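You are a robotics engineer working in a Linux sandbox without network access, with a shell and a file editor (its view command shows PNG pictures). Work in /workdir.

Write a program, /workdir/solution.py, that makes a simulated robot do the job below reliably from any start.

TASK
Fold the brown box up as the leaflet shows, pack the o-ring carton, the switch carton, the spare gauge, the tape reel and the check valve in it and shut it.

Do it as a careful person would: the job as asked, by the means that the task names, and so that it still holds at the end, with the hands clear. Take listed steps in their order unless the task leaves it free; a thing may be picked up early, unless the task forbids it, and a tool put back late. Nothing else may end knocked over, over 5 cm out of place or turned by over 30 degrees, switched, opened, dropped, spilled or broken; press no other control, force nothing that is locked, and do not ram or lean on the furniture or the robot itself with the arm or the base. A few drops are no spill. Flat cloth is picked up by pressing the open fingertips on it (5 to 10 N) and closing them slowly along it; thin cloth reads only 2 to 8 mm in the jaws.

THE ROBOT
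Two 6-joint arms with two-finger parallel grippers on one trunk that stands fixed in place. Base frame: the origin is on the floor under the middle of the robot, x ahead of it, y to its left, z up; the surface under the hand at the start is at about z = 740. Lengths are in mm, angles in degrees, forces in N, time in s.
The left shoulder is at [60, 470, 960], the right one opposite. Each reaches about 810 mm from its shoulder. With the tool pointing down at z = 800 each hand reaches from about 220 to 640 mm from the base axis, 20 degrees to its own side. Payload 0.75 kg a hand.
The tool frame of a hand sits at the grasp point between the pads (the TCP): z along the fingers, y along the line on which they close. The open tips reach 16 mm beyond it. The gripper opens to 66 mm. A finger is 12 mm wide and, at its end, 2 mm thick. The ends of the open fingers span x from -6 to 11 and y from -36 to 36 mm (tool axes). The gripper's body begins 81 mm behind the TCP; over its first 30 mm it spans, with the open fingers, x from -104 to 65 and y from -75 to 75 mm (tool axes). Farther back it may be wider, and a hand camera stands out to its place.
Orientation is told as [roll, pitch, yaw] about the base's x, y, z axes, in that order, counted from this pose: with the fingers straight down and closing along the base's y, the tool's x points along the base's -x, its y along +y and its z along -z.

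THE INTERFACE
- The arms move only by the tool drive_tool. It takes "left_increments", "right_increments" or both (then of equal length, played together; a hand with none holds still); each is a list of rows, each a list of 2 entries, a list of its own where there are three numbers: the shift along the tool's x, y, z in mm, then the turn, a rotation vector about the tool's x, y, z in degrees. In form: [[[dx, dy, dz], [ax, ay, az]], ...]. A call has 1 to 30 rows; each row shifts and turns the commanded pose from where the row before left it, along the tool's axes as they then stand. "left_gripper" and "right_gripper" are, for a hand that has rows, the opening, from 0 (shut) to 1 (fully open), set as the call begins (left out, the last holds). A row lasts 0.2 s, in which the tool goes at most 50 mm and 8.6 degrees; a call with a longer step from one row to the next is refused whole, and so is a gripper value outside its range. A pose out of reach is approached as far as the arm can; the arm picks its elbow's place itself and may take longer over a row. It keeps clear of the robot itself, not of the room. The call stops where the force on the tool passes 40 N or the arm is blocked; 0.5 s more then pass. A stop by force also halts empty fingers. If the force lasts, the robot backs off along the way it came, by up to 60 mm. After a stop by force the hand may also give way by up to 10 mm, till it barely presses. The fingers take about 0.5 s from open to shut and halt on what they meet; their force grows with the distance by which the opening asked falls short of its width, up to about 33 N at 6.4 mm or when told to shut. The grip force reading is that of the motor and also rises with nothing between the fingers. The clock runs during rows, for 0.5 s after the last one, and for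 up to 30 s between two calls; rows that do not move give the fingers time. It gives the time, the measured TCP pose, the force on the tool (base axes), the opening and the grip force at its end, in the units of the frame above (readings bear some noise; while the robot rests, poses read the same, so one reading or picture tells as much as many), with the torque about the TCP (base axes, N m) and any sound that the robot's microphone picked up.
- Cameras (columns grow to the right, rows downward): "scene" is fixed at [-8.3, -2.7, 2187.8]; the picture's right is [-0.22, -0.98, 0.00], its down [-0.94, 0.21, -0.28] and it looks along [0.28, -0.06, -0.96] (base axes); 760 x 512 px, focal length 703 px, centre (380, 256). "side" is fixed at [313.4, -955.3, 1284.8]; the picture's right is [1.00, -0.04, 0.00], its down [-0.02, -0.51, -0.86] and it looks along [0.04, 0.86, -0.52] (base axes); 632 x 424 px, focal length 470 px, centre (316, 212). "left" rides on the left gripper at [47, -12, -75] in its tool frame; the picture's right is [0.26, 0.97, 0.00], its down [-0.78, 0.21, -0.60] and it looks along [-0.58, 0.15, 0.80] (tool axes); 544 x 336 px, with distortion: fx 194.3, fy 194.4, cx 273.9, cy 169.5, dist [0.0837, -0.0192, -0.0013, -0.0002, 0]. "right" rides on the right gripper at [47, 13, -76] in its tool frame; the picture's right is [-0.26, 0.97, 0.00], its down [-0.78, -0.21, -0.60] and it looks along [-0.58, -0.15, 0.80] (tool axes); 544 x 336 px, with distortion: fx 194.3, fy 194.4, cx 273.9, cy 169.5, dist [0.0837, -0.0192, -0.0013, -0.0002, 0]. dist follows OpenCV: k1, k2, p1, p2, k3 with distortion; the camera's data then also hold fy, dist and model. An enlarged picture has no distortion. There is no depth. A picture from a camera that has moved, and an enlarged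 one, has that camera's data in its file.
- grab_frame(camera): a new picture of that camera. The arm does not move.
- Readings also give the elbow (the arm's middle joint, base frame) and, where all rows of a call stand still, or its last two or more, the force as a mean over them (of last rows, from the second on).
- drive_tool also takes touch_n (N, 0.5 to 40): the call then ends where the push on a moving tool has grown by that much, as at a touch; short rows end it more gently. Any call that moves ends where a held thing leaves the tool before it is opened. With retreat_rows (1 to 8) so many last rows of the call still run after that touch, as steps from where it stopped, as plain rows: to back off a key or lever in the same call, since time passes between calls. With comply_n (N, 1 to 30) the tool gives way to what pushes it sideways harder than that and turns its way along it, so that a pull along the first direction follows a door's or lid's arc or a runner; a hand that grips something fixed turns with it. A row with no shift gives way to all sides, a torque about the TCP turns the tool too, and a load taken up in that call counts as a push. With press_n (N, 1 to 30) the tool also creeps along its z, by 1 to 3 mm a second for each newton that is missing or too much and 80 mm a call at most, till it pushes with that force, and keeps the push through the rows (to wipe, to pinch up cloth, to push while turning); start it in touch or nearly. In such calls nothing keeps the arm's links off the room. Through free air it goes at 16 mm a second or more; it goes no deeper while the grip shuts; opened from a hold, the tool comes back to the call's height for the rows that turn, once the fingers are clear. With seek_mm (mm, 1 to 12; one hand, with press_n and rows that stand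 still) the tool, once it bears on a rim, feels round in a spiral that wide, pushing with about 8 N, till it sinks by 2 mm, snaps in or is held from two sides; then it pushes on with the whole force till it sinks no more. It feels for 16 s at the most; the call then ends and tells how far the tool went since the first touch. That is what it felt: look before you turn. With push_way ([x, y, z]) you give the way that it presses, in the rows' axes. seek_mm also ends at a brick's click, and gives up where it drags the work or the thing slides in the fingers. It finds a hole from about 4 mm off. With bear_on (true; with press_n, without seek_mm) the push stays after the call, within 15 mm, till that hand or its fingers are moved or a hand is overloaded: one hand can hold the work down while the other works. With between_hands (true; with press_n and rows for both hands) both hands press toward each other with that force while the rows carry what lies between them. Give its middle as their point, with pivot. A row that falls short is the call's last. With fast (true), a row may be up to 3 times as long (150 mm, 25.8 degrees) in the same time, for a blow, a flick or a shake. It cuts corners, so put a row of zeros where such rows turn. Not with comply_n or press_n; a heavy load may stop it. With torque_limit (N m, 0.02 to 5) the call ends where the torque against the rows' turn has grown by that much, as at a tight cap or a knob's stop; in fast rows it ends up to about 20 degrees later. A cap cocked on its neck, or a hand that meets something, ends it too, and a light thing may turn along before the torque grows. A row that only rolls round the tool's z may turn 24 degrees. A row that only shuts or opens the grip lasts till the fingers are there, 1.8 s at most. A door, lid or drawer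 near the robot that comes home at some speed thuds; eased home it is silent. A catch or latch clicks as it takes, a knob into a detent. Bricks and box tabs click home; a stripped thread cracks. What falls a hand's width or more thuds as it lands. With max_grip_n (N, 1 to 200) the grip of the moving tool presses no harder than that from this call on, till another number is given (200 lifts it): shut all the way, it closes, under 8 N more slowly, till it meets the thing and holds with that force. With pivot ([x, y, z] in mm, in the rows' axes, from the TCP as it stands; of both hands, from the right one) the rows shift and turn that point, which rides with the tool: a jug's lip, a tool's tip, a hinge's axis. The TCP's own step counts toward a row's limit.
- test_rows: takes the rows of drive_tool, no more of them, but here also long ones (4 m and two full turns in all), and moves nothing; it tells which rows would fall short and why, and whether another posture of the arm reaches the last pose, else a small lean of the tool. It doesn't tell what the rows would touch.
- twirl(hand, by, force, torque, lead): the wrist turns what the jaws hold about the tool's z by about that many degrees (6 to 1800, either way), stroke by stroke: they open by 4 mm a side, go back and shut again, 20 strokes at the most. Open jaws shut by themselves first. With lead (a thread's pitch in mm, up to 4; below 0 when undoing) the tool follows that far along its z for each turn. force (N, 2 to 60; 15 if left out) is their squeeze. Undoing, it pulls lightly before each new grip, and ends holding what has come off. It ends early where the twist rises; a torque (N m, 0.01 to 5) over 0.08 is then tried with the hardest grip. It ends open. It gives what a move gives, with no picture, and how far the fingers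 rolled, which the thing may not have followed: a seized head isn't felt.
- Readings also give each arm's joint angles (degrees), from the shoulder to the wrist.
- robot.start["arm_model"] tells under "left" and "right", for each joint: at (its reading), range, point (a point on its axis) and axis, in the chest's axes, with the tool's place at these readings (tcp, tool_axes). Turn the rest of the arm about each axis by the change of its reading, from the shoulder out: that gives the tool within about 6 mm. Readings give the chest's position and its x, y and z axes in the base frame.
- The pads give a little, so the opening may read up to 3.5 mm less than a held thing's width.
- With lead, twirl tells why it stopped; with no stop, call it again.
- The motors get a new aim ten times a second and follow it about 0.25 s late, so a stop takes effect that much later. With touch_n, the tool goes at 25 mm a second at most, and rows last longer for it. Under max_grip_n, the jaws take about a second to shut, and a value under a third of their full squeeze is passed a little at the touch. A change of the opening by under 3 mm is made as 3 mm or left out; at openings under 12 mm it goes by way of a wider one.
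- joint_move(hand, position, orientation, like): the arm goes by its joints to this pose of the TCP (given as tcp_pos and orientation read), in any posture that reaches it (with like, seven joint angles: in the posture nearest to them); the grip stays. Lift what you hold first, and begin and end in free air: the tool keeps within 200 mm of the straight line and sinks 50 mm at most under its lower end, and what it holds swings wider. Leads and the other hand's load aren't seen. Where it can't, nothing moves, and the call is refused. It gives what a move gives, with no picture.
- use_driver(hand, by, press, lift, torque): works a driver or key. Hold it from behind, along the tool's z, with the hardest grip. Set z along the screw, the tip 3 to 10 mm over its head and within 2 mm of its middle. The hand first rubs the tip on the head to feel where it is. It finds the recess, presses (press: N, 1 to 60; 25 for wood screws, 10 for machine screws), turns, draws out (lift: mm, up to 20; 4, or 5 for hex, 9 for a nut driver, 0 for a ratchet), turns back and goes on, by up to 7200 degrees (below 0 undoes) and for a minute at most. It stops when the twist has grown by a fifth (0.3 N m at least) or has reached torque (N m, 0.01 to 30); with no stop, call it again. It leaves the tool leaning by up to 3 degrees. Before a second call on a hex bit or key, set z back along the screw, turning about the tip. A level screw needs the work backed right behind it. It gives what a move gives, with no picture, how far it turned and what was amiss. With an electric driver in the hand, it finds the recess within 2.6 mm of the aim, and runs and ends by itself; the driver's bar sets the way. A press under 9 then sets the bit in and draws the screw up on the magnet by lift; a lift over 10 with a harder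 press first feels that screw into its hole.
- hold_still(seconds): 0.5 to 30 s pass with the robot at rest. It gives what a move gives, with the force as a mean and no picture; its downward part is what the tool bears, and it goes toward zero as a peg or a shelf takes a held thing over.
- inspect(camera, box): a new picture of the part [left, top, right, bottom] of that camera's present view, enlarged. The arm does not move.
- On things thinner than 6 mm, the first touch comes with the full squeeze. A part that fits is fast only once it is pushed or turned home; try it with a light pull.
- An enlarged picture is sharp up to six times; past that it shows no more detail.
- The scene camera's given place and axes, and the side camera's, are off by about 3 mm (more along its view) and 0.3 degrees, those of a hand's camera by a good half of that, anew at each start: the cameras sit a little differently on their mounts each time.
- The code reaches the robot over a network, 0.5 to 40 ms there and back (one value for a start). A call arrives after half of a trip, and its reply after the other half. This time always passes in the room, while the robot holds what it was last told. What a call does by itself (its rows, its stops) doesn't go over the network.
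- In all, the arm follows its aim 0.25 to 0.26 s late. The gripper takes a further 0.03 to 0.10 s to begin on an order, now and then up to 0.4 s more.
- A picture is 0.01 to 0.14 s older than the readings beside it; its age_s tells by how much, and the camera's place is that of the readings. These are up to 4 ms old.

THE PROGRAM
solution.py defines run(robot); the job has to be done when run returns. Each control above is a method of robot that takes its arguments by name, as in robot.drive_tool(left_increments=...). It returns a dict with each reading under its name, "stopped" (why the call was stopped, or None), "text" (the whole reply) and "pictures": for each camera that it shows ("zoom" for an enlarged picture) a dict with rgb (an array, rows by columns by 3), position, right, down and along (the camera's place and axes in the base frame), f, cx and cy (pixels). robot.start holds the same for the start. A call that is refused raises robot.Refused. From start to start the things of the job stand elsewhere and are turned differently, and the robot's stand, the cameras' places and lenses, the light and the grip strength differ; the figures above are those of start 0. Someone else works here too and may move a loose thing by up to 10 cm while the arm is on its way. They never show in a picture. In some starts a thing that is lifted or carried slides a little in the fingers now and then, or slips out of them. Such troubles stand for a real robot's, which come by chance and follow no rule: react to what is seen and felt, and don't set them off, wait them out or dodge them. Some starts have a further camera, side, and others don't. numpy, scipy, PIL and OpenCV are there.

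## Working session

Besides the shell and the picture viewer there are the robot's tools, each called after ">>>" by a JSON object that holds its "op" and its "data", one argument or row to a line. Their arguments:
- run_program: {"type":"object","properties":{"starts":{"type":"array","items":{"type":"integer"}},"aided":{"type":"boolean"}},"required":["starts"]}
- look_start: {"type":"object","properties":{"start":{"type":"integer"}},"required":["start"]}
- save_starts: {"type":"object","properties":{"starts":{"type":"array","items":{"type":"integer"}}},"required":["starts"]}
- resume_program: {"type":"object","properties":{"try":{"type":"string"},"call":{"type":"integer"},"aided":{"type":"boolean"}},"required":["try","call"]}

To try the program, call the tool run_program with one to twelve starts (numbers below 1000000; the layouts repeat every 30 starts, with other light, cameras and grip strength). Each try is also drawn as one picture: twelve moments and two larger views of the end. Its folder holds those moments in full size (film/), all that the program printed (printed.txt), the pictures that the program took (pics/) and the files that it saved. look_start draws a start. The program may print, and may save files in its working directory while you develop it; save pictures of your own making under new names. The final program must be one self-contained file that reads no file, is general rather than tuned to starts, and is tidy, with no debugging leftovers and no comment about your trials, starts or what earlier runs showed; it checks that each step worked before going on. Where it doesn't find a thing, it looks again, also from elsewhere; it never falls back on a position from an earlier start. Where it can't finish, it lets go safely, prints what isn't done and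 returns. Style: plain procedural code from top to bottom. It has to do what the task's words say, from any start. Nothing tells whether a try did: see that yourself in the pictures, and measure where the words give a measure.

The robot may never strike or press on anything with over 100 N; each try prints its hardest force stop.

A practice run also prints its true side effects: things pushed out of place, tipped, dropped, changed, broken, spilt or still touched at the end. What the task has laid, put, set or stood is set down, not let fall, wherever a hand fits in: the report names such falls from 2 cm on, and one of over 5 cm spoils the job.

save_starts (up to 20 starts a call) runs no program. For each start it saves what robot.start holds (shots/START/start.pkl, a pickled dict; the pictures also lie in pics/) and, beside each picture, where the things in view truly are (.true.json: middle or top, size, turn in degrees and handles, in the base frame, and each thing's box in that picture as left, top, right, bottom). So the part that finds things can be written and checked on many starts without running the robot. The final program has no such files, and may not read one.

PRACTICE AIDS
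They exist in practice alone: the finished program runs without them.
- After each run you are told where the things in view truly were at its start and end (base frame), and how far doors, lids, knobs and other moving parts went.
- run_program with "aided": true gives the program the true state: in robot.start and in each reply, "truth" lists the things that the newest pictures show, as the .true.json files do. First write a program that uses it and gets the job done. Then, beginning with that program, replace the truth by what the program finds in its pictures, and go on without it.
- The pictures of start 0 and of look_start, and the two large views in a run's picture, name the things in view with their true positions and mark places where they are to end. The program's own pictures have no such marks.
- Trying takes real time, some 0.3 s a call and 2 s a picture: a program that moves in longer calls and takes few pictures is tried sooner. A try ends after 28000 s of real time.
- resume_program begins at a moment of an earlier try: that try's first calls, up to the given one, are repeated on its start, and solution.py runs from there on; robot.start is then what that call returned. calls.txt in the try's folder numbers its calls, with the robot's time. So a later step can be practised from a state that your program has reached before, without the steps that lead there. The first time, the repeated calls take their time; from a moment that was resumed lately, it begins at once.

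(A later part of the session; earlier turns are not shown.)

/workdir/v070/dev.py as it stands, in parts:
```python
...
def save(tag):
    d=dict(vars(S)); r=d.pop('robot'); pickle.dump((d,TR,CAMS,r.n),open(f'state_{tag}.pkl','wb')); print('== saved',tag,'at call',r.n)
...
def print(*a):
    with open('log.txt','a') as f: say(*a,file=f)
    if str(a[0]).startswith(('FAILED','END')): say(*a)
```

View /workdir/v/a.png

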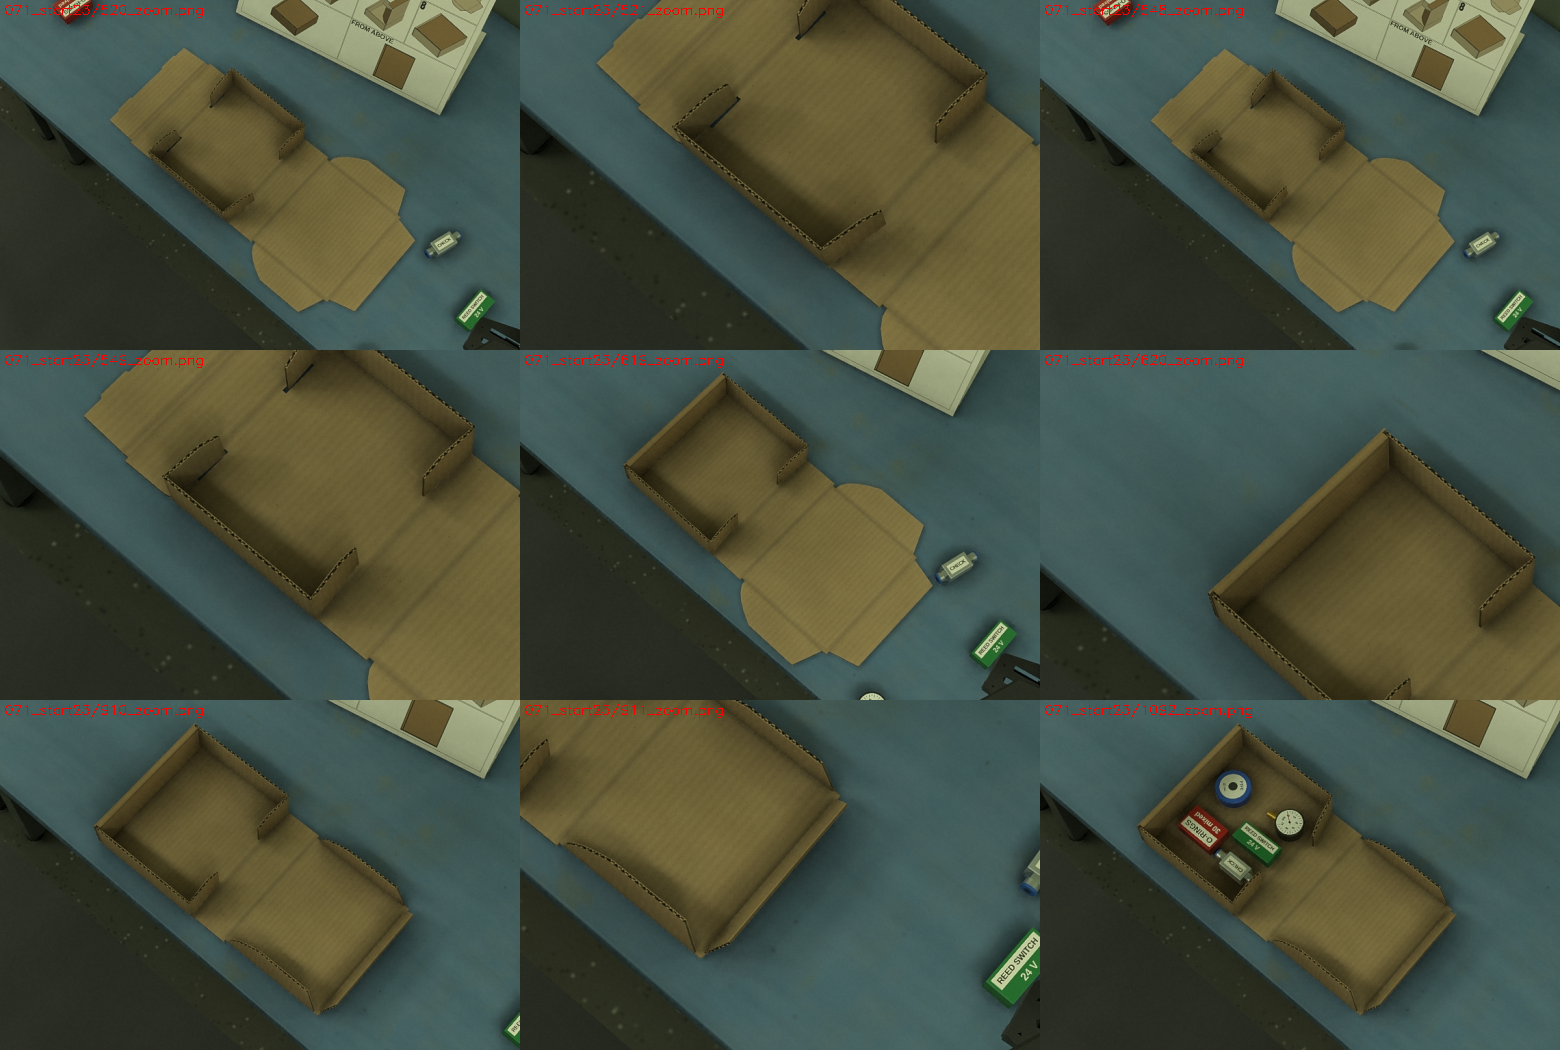

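View /workdir/v/b.png

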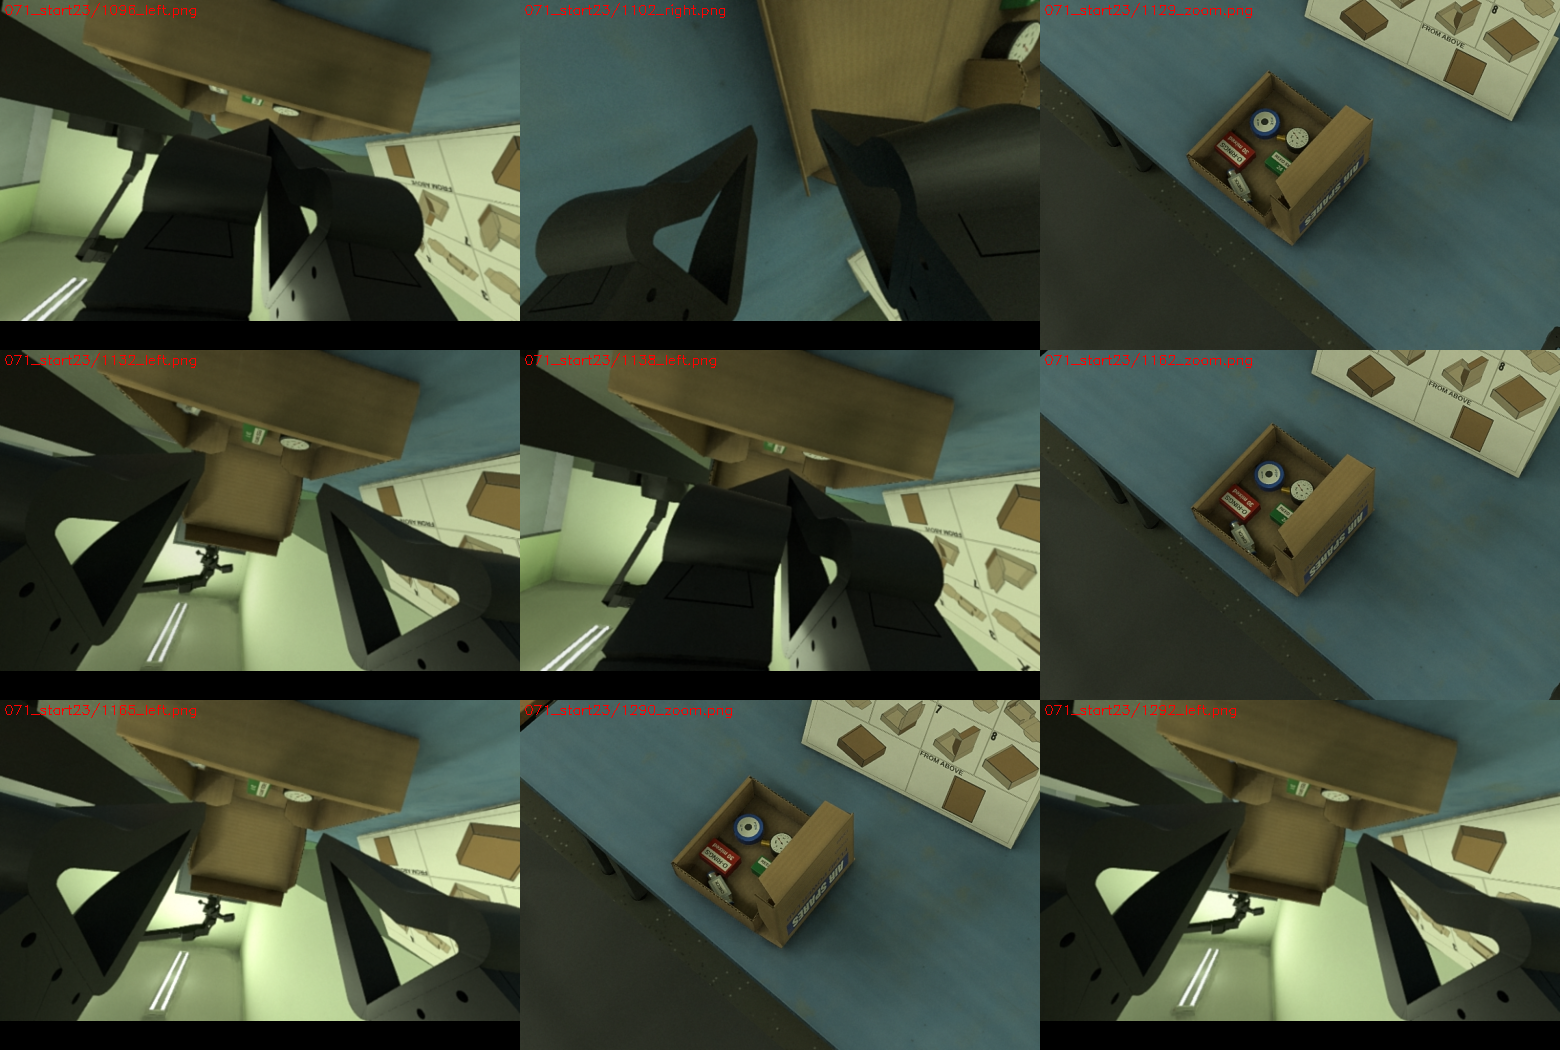

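```bash
cd /workdir; P=runs/071_start23/pics; python3 - <<'E'
from PIL import Image, ImageDraw
P='runs/071_start23/pics/'
fs=['910_zoom','958_zoom','1003_zoom','1050_zoom','1072_zoom','1092_zoom']
W=Image.new('RGB',(1560,1040))
for i,f in enumerate(fs):
    im=Image.open(P+f+'.png').convert('RGB'); print(im.size)
    w,h=im.size
    c=im.crop((int(w*0.16),int(h*0.02),int(w*0.16+h*0.72),int(h*0.74))).resize((520,520),Image.LANCZOS)
    ImageDraw.Draw(c).text((5,5),f,fill='red')
    W.paste(c,((i%3)*520,(i//3)*520))
W.save('v/a.png')
E
cat pack.py
```

```text
(760, 512)
(760, 512)
(760, 512)
(760, 512)
(760, 512)
(760, 512)


def grip_pose(name, place, floor, flip, tilt, side, twist, gap):
    """Fingers astride a thing, so far apart from it; leaning along it by tilt and across it by side."""
    _, width, height = THINGS[name][0]
    across = rot_z(np.radians(place[2] + twist + flip))[:, 1]
    R = turn(np.cross(across, UP), side) @ turn(across, tilt) @ frame(-UP, across)
    width = min(66, width + gap + (0 if name in ("tape reel", "spare gauge") else 0.4 * abs(twist)))
    low = 4 + abs(R[2]) @ [5.5, width / 2, 0]
    return np.array([*place[:2], TABLE + floor + height / 2]) + R[:, 2] * (height / 2 - low) / -R[2, 2], R, width


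def grips(name, exact):
    """Ways to grip a thing, each with how much it is disliked; exact ones tell how it lies in the fingers."""
    x, y, yaw = S.things[name]
    rounded = {"tape reel": range(0, 180, 15), "spare gauge": (-30, -15, 0, 15, 30)}
    twists = rounded.get(name, (0,) if exact else (-25, 0, 25))
    price = {"tape reel": 0, "spare gauge": 1 / 60}.get(name, 1 / 18)
    return [((tilt / 35) ** 2 + (side / 9) ** 2 + (price * twist) ** 2, hand, flip, tilt, side, twist)
            for hand in HANDS if np.linalg.norm(SHOULDER[hand][:2] - (x, y)) < 760
            for flip in (0, 180) for tilt in (-40, -30, -20, -10, 0, 10, 20, 30, 40) for side in (-8, 0, 8) for twist in twists]


def plan_carry(name, targets, exact):
    """The best way to take a thing to one of some places (dislike, x, y, yaw): cost, hand, grip, place."""
    obstacles, start = [around(name), (card_points(S.box), 1, 8)], S.things[name]

    def taking(hand, *way):
        pose = grip_pose(name, start, floor, *way, 26)
        return [raised(pose, 70), raised(pose, 35), pose]
    floor, best = floor_at(start), (np.inf, None, None, None)
    for cost, (hand, flip, tilt, side, twist) in ranked(grips(name, exact), taking, obstacles, 4)[:12]:
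        def putting(hand, x, y, yaw):
            pose = grip_pose(name, (x, y, yaw - twist), 3, flip, tilt, 0, twist, 8)
            return [raised(pose, 70), raised(pose, 35), pose]
        more, (_, x, y, yaw) = ranked([(dislike, hand, *place) for dislike, *place in targets], putting, obstacles)[0]
        best = min(best, (cost + more, hand, (flip, tilt, side, twist), (x, y, yaw - twist)), key=lambda b: b[0])
    return best


def slide(name):
    """Slide a thing a little way under a fingertip, to where there is more room or less of a stretch."""
    top = np.array([*S.things[name][:2], TABLE + THINGS[name][0][2] + 4])
    ring = np.array([top + rot_z(angle) @ [80, 0, 0] for angle in np.radians(range(0, 360, 20))])
    way = unit([*free_places(name, footprint([S.box]), ring[:, :2])[0][1:3], top[2]] - top)

    def poses(hand, tilt, roll):
        return [(top + shift, outward(hand, top, 0, share * tilt, roll), 0)
                for shift, share in ((55 * UP, 1), (-4 * way, 1), (76 * way, 0.65))]
    options = [((tilt / 60) ** 2, hand, tilt, roll) for hand in HANDS for tilt in range(0, 52, 3) for roll in (0, 180)]
    cost, (hand, *stand) = ranked(options, poses, [around(name), (card_points(S.box), 1, 8)])[0]
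    note("slide", name, round(cost, 2), hand, stand, top, way)
    afford(cost)
    _, (p, R, _), (q, Q, _) = poses(hand, *stand)
    park([other(hand)])
    go({hand: (p + 15 * UP, R, 0)})
    settle(hand)
    move(hand, p, (p, R, -6 * UP), pace=4)
    snap("on", 150, hand, True)
    move(hand, (q, Q, 2 * way - 6 * UP), pace=6)
    snap("slid", 150, hand, True)
    let_go(hand)
    del S.things[name]


def carry(name, plan, height):
    """Take a thing up and set it down elsewhere; False if it could not be gripped where it lay, or got away."""
    width, floor = THINGS[name][0][1], floor_at(S.things[name])
    if plan[0] > 10 and not floor or forced(name, height):
        slide(name)
        return False
    afford(plan[0])
    _, hand, (flip, tilt, side, twist), target = plan
    note("carry", name, round(plan[0], 2), hand, plan[2], np.array(target))
    p, R, gap = grip_pose(name, S.things[name], floor, flip, tilt, side, twist, 26)
    park([other(hand)])
    go({hand: (p - 30 * R[:, 2] + 40 * UP, R, 66)})
    found = refine(hand_view(hand), name, (0, *S.things[name]), 25)
    shift, spin = np.subtract(found[1:3], S.things[name][:2]), (found[3] - S.things[name][2] + 90) % 180 - 90
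    note("  seen", round(found[0], 2), shift, spin)
    if found[0] < 0.6 or np.linalg.norm(shift) > 15 or abs(spin) > 20:
        del S.things[name]
        return False
    place = (*found[1:3], S.things.pop(name)[2] + spin)
    p, R, gap = grip_pose(name, place, floor, flip, tilt, side, twist, 26)
    move(hand, (p + 30 * UP, R), pace=12, grip=gap)
    settle(hand)
    move(hand, p, pace=6)
    settle(hand, 1.5, 1)
    move(hand, grip=0, wait=7, max_grip_n=16)
    show(hand, "gripped")

    def holding():
        return width - 6 < opening(hand) < gap - 3
    if holding():
        q, Q, _ = grip_pose(name, target, floor_at(target), flip, tilt, 0, twist, 0)
        move(hand, p + 10 * UP, p + height * UP, pace=10, wait=0)
        way = swing(hand, (q + height * UP, Q), 3)
        drive({hand: [(np.array([*point[:2], p[2] + height]), axes, push) for point, axes, push in way]}, wait=3)
        show(hand, "over")
    if not holding():
        move(hand, grip=gap, wait=3, max_grip_n=200)
        rise(hand)
        return False
    settle(hand)
    move(hand, q + 15 * UP, pace=10, wait=0)
    move(hand, q, (q, None, -2 * UP), pace=4)
    show(hand, "down")
    move(hand, (q, None, REST), grip=min(66, width + 8), wait=4)
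    move(hand, q + 25 * UP, pace=8, wait=0)
    rise(hand)
    S.things[name] = target
    return True


def footprint(boxes):
    """The faces of the hull round the blank as it lies in these ways."""
    corners = [np.array(PANELS[name][3]) @ R[:2, :2].T + t[:2] for box in boxes for name, (R, t) in placed(box).items()]
    return ConvexHull(np.vstack(corners)).equations


WAITING = np.mgrid[280:641:30, -580:581:20].reshape(2, -1).T.astype(float)


def free_places(name, zone, grid=WAITING):
    """Places where a thing can wait outside a zone, lying along the line to the nearer shoulder."""
    gaps = [np.linalg.norm(grid - place[:2], axis=1) for n, place in S.things.items() if n != name]
    apart = np.min(gaps + [np.full(len(grid), 200.0)], 0)
    margins, places = np.column_stack([(grid @ zone[:, :2].T + zone[:, 2]).max(1), apart, inland(*grid.T)]), []
    for (x, y), (clear, apart, edge) in zip(grid, margins):
        away = [x, y] - SHOULDER[HANDS[int(y < 0)]][:2]
        dislike = (shortfall(clear, 70, 110) + shortfall(apart, 75, 110) + shortfall(edge, 35, 70)
                   + ((np.linalg.norm(away) - 400) / 200) ** 2 + np.hypot(*np.subtract((x, y), S.things[name][:2])) / 500)
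        places += [(dislike, x, y, np.degrees(np.arctan2(away[1], away[0])) + flip) for flip in (0, 180)]
    return sorted(places)[:12]


def box_places(name):
    """Places in the box for a thing, in the row that is nearer to the hand on its side."""
    group, across = ROWS[name]
    length = 56 if name == "spare gauge" else THINGS[name][0][0]
    rows = (73 - length / 2, length / 2 - 62)
    row = rows[int((group == "left") != (np.cos(np.radians(S.box["yaw"])) > 0))]
    others, places = around(name)[0], []
    for x, y, flip in [(x, y, flip) for y in rows for x in across + np.arange(-96, 97, 6) for flip in (1, -1)]:
        place = (*box_point(x, y - 7 * flip * (name == "spare gauge"))[:2], S.box["yaw"] + 90 * flip)
        if abs(x) + THINGS[name][0][1] / 2 < 76:
            gap = cKDTree(others).query(body(name, *place))[0].min()
            places.append((abs(x - across) / 12 + 3 * (y != row) + shortfall(gap, 4, 9), *place))
    return sorted(places)[:8]


ROWS = {"tape reel": ("left", -36), "o-ring carton": ("left", 38), "spare gauge": ("right", -46),
        "switch carton": ("right", 6), "check valve": ("right", 52)}
```

View /workdir/v/a.png

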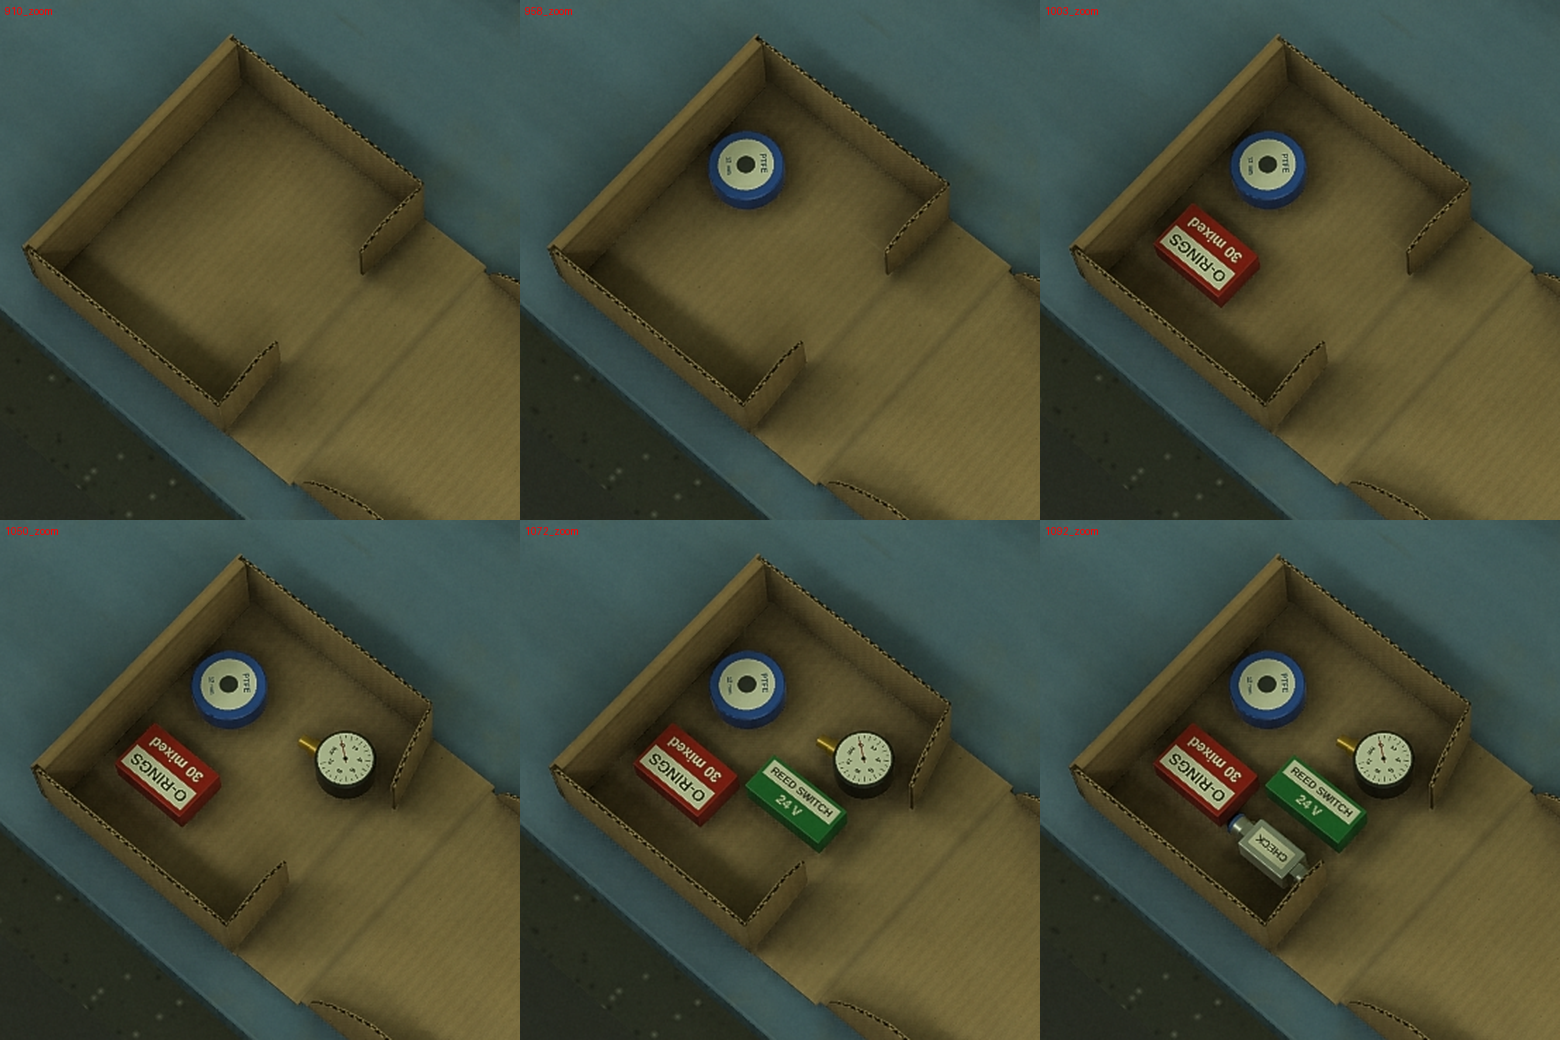

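```bash
cd /workdir; grep -n "^def \|^[A-Z_]* = " core.py box.py plan.py see.py find.py ops.py
```

```text
core.py:10:HANDS = ("left", "right")
core.py:11:SHOULDER = {"left": np.array([60.0, 470.0, 960.0]), "right": np.array([60.0, -470.0, 960.0])}
core.py:12:SENSE = {"left": -1.0, "right": 1.0}
core.py:13:DOWN = np.diag([-1.0, 1.0, -1.0])
core.py:14:TIP = np.array([2.5, 0.0, 16.0])
core.py:15:UP = np.array([0.0, 0.0, 1.0])
core.py:16:STIFFNESS = np.array([43.0, 265.0, 227.0, 10.4, 37.0, 10.4])
core.py:17:TABLE = 740.0
core.py:19:S = SimpleNamespace()
core.py:26:def unit(v):
core.py:31:def turn(axis, degrees):
core.py:35:def rot_y(a):
core.py:40:def rot_z(a):
core.py:45:def rotvec(R):
core.py:49:def wrap(degrees):
core.py:53:def frame(z, y):
core.py:61:def lean(azimuth, tilt, roll=0.0):
core.py:67:def outward(hand, p, veer, tilt, roll=0.0):
core.py:73:def forward(hand, q):
core.py:84:def inverse(hand, p, R):
core.py:99:def sag_and_play(q):
core.py:109:def give(hand, q, force):
core.py:116:def read_joints(hand):
core.py:121:def true_pose(hand, q):
core.py:125:def joints_for(hand, p, R):
core.py:129:def where(hand):
core.py:134:def take_over(hand, hemmed_in=False):
core.py:150:def begin(robot):
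core.py:159:def line(start, end, pace):
core.py:169:def route(hand, points, pace=25.0):
core.py:179:def row_for(hand, step):
core.py:192:def send(call):
core.py:211:def drive(paths, grips=None, wait=2, **options):
core.py:234:def heard(reply):
core.py:238:def move(hand, *points, pace=25.0, grip=None, wait=2, **options):
core.py:242:def swing(hand, pose, pace=5.0):
core.py:250:def settle(hand, within=0.8, tries=2):
box.py:4:def mirrored(outline):
box.py:8:SIDE = [(101.5, -83.2), (154.4, -83.2), (154.4, 83.2), (101.5, 83.2)]
box.py:9:EAR = [(104.8, 83.3), (152.6, 83.3), (152.6, 122.6), (142.6, 143.1), (104.8, 143.1)]
box.py:10:FRONT_EAR = [(x, -y) for x, y in EAR][::-1]
box.py:11:WING = [(97, 146), (105, 147.4), (114.9, 153.7), (124, 164), (133, 178), (141.7, 195.4), (141.3, 278.5), (97, 295.8)]
box.py:12:PANELS = {
box.py:29:POSE = ["x", "y", "yaw"]
box.py:32:def within(name, points, margin=0.0):
box.py:40:def edges_of(name):
box.py:57:CREASE_OUT = 1.0
box.py:58:TRAY = ("side+", "side-", "front", "rim")
box.py:59:EDGES = {name: edges_of(name) for name in PANELS}
box.py:62:def flat_box(x, y, yaw):
box.py:66:def placed(box):
box.py:76:def hand_hulls(p, R, opening):
box.py:89:def other(hand):
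box.py:93:def arm_hulls(hand, pose=None, width=None):
box.py:102:def box_point(x, y, z=0.0):
box.py:107:def camera_of(picture):
box.py:111:def project(picture, camera, points):
box.py:122:def cardness(rgb):
box.py:130:def first_hit(poses, eye, points, skip=None):
box.py:142:def edge_near(image, pixels, normal, reach):
box.py:160:def normals(picture, camera, points, along):
box.py:167:def find_edges(view, camera, poses, reach, names=tuple(PANELS)[1:]):
box.py:188:def fit(views, model, spread, reaches):
box.py:217:def view_of(picture, camera, hulls):
box.py:235:def shifted(camera, numbers):
plan.py:3:def hand_solid(width):
plan.py:15:SOLIDS = {}
plan.py:18:def room(pose, points):
plan.py:27:def hand_points(poses):
plan.py:33:def panel_grid(name):
plan.py:41:GRIDS = {name: panel_grid(name) for name in PANELS}
plan.py:44:def card_points(box, names=PANELS):
plan.py:51:def family(name):
plan.py:56:def shortfall(value, least, wanted):
plan.py:62:def strain(hand, poses):
plan.py:74:def ranked(options, poses_of, obstacles, within=1):
plan.py:89:def afford(cost):
plan.py:95:def around(skip=None):
see.py:3:def opening(hand):
see.py:7:def note_mounts(start):
see.py:15:def hand_view(hand):
see.py:30:def hand_camera(hand, q):
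see.py:35:def scene_view(centre=None, half=0.0):
see.py:54:def search_box(view):
see.py:70:def correct(hand, change):
see.py:78:def fit_box(views, spreads, reaches):
see.py:96:def covered(view, poses):
see.py:106:def outlined(view, poses):
see.py:112:def in_place(view):
see.py:119:def flutes(view, poses, name):
see.py:131:FLUTED = {"side": (154.4, -80, 80), "front ear": (152.6, -122, -88), "back ear": (152.6, 88, 122), "wing": (141.5, 198, 276)}
see.py:134:def scan(views, name, low, high):
see.py:144:def overhead(names, least):
see.py:152:def locate():
see.py:161:def look_over(*changed):
see.py:178:def look_close(hand, low=None):
see.py:188:def seen(views, cameras, slack=None, agree=None, box=None):
see.py:192:def finger_slip(hand, views):
see.py:215:def park(hands=HANDS):
see.py:227:def rise(hand, height=830.0):
see.py:234:TOUR = ((330, 280, 880, -50, 0, 0), (480, 210, 850, -115, -45, 15), (440, 60, 860, -90, -10, 25),
see.py:238:def calibrate():
find.py:5:THINGS = {
find.py:17:def hues(rgb):
find.py:23:def is_cloth(rgb):
find.py:28:def from_above(view, image, z, step, middle=(500, 0), half=(400, 700)):
find.py:36:def outside(shape, points):
find.py:43:def body(name, x, y, yaw):
find.py:51:def painted(name, yaw, step, ground):
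find.py:62:def likeness(image, pattern, weight):
find.py:75:def match(view, name, middle, half, step, yaws, allowed=None):
find.py:90:def floor_at(place):
find.py:97:def patches(mask, share):
find.py:104:def survey(view):
find.py:120:def inland(x, y):
find.py:126:def refine(view, name, found, half):
find.py:132:def search(view, name):
find.py:139:def find_things():
find.py:164:def seen_things():
ops.py:3:SHIFTS = {"side+": (-70, -35, 0, 35, 70), "side-": (-70, -35, 0, 35, 70), "inner": (-22, 0, 22),
ops.py:5:WIDTH = {"side+": 52.9, "side-": 52.9, "inner": 51.2, "wing+": 44.5, "wing-": 44.5, "flap": 44.5}
ops.py:6:REST = np.zeros(3)
ops.py:9:def sprung(angle):
ops.py:14:def crease(name, shift=0.0):
ops.py:24:def raised(pose, height=55.0):
ops.py:28:def slants(shifts):
ops.py:34:def others_than(name):
ops.py:38:def go(poses, grips=None):
ops.py:44:def pinch_pose(name, shift, slant, flip, angle, width):
ops.py:52:def plan_pinch(name):
ops.py:63:def plan_guard(name, hand, pose):
ops.py:71:def pull_free(name, hand):
ops.py:85:def pinch(name):
ops.py:140:def started(name):
ops.py:145:def hold_pose(hand, x, y, veer, tilt, roll):
ops.py:151:def stands(hand, places):
ops.py:157:def plan_hold(hand, places, card, partner, near=None):
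ops.py:167:def plan_pair(options, poses_of, obstacles, places, card):
ops.py:177:def hold_down(hold, force):
ops.py:183:def let_go(hand):
ops.py:188:def between(goal, k):
ops.py:193:def drag(x, y, yaw):
ops.py:231:def bend_pose(name, box, shift, slant, flip, lap):
ops.py:243:def plan_bend(name, goal):
ops.py:257:def bend(name, goal):
ops.py:299:def ear_pose(name, hand, veer, tilt, flip, angle, width):
ops.py:310:def plan_ear(name, far):
ops.py:320:def fold_ear(name, far):
ops.py:349:def squeeze_pose(name, tilt, flip, angle, gap):
ops.py:358:def plan_squeeze(name):
ops.py:367:def squeeze_ear(name):
ops.py:389:ROLL = np.array([(0, 0, 11, 40, 15), (20, 4, 20, 40, 15), (58, 11, 27, 40, 20), (89, 20, 35, 40, 39),
ops.py:393:def roll_state(k):
ops.py:399:def roll_pose(shift, slant, flip, k, width=None, gap=6, lap=None):
ops.py:415:def plan_roll():
ops.py:425:def roll_front():
ops.py:470:def seat_tabs(hand, p, R, width):
```

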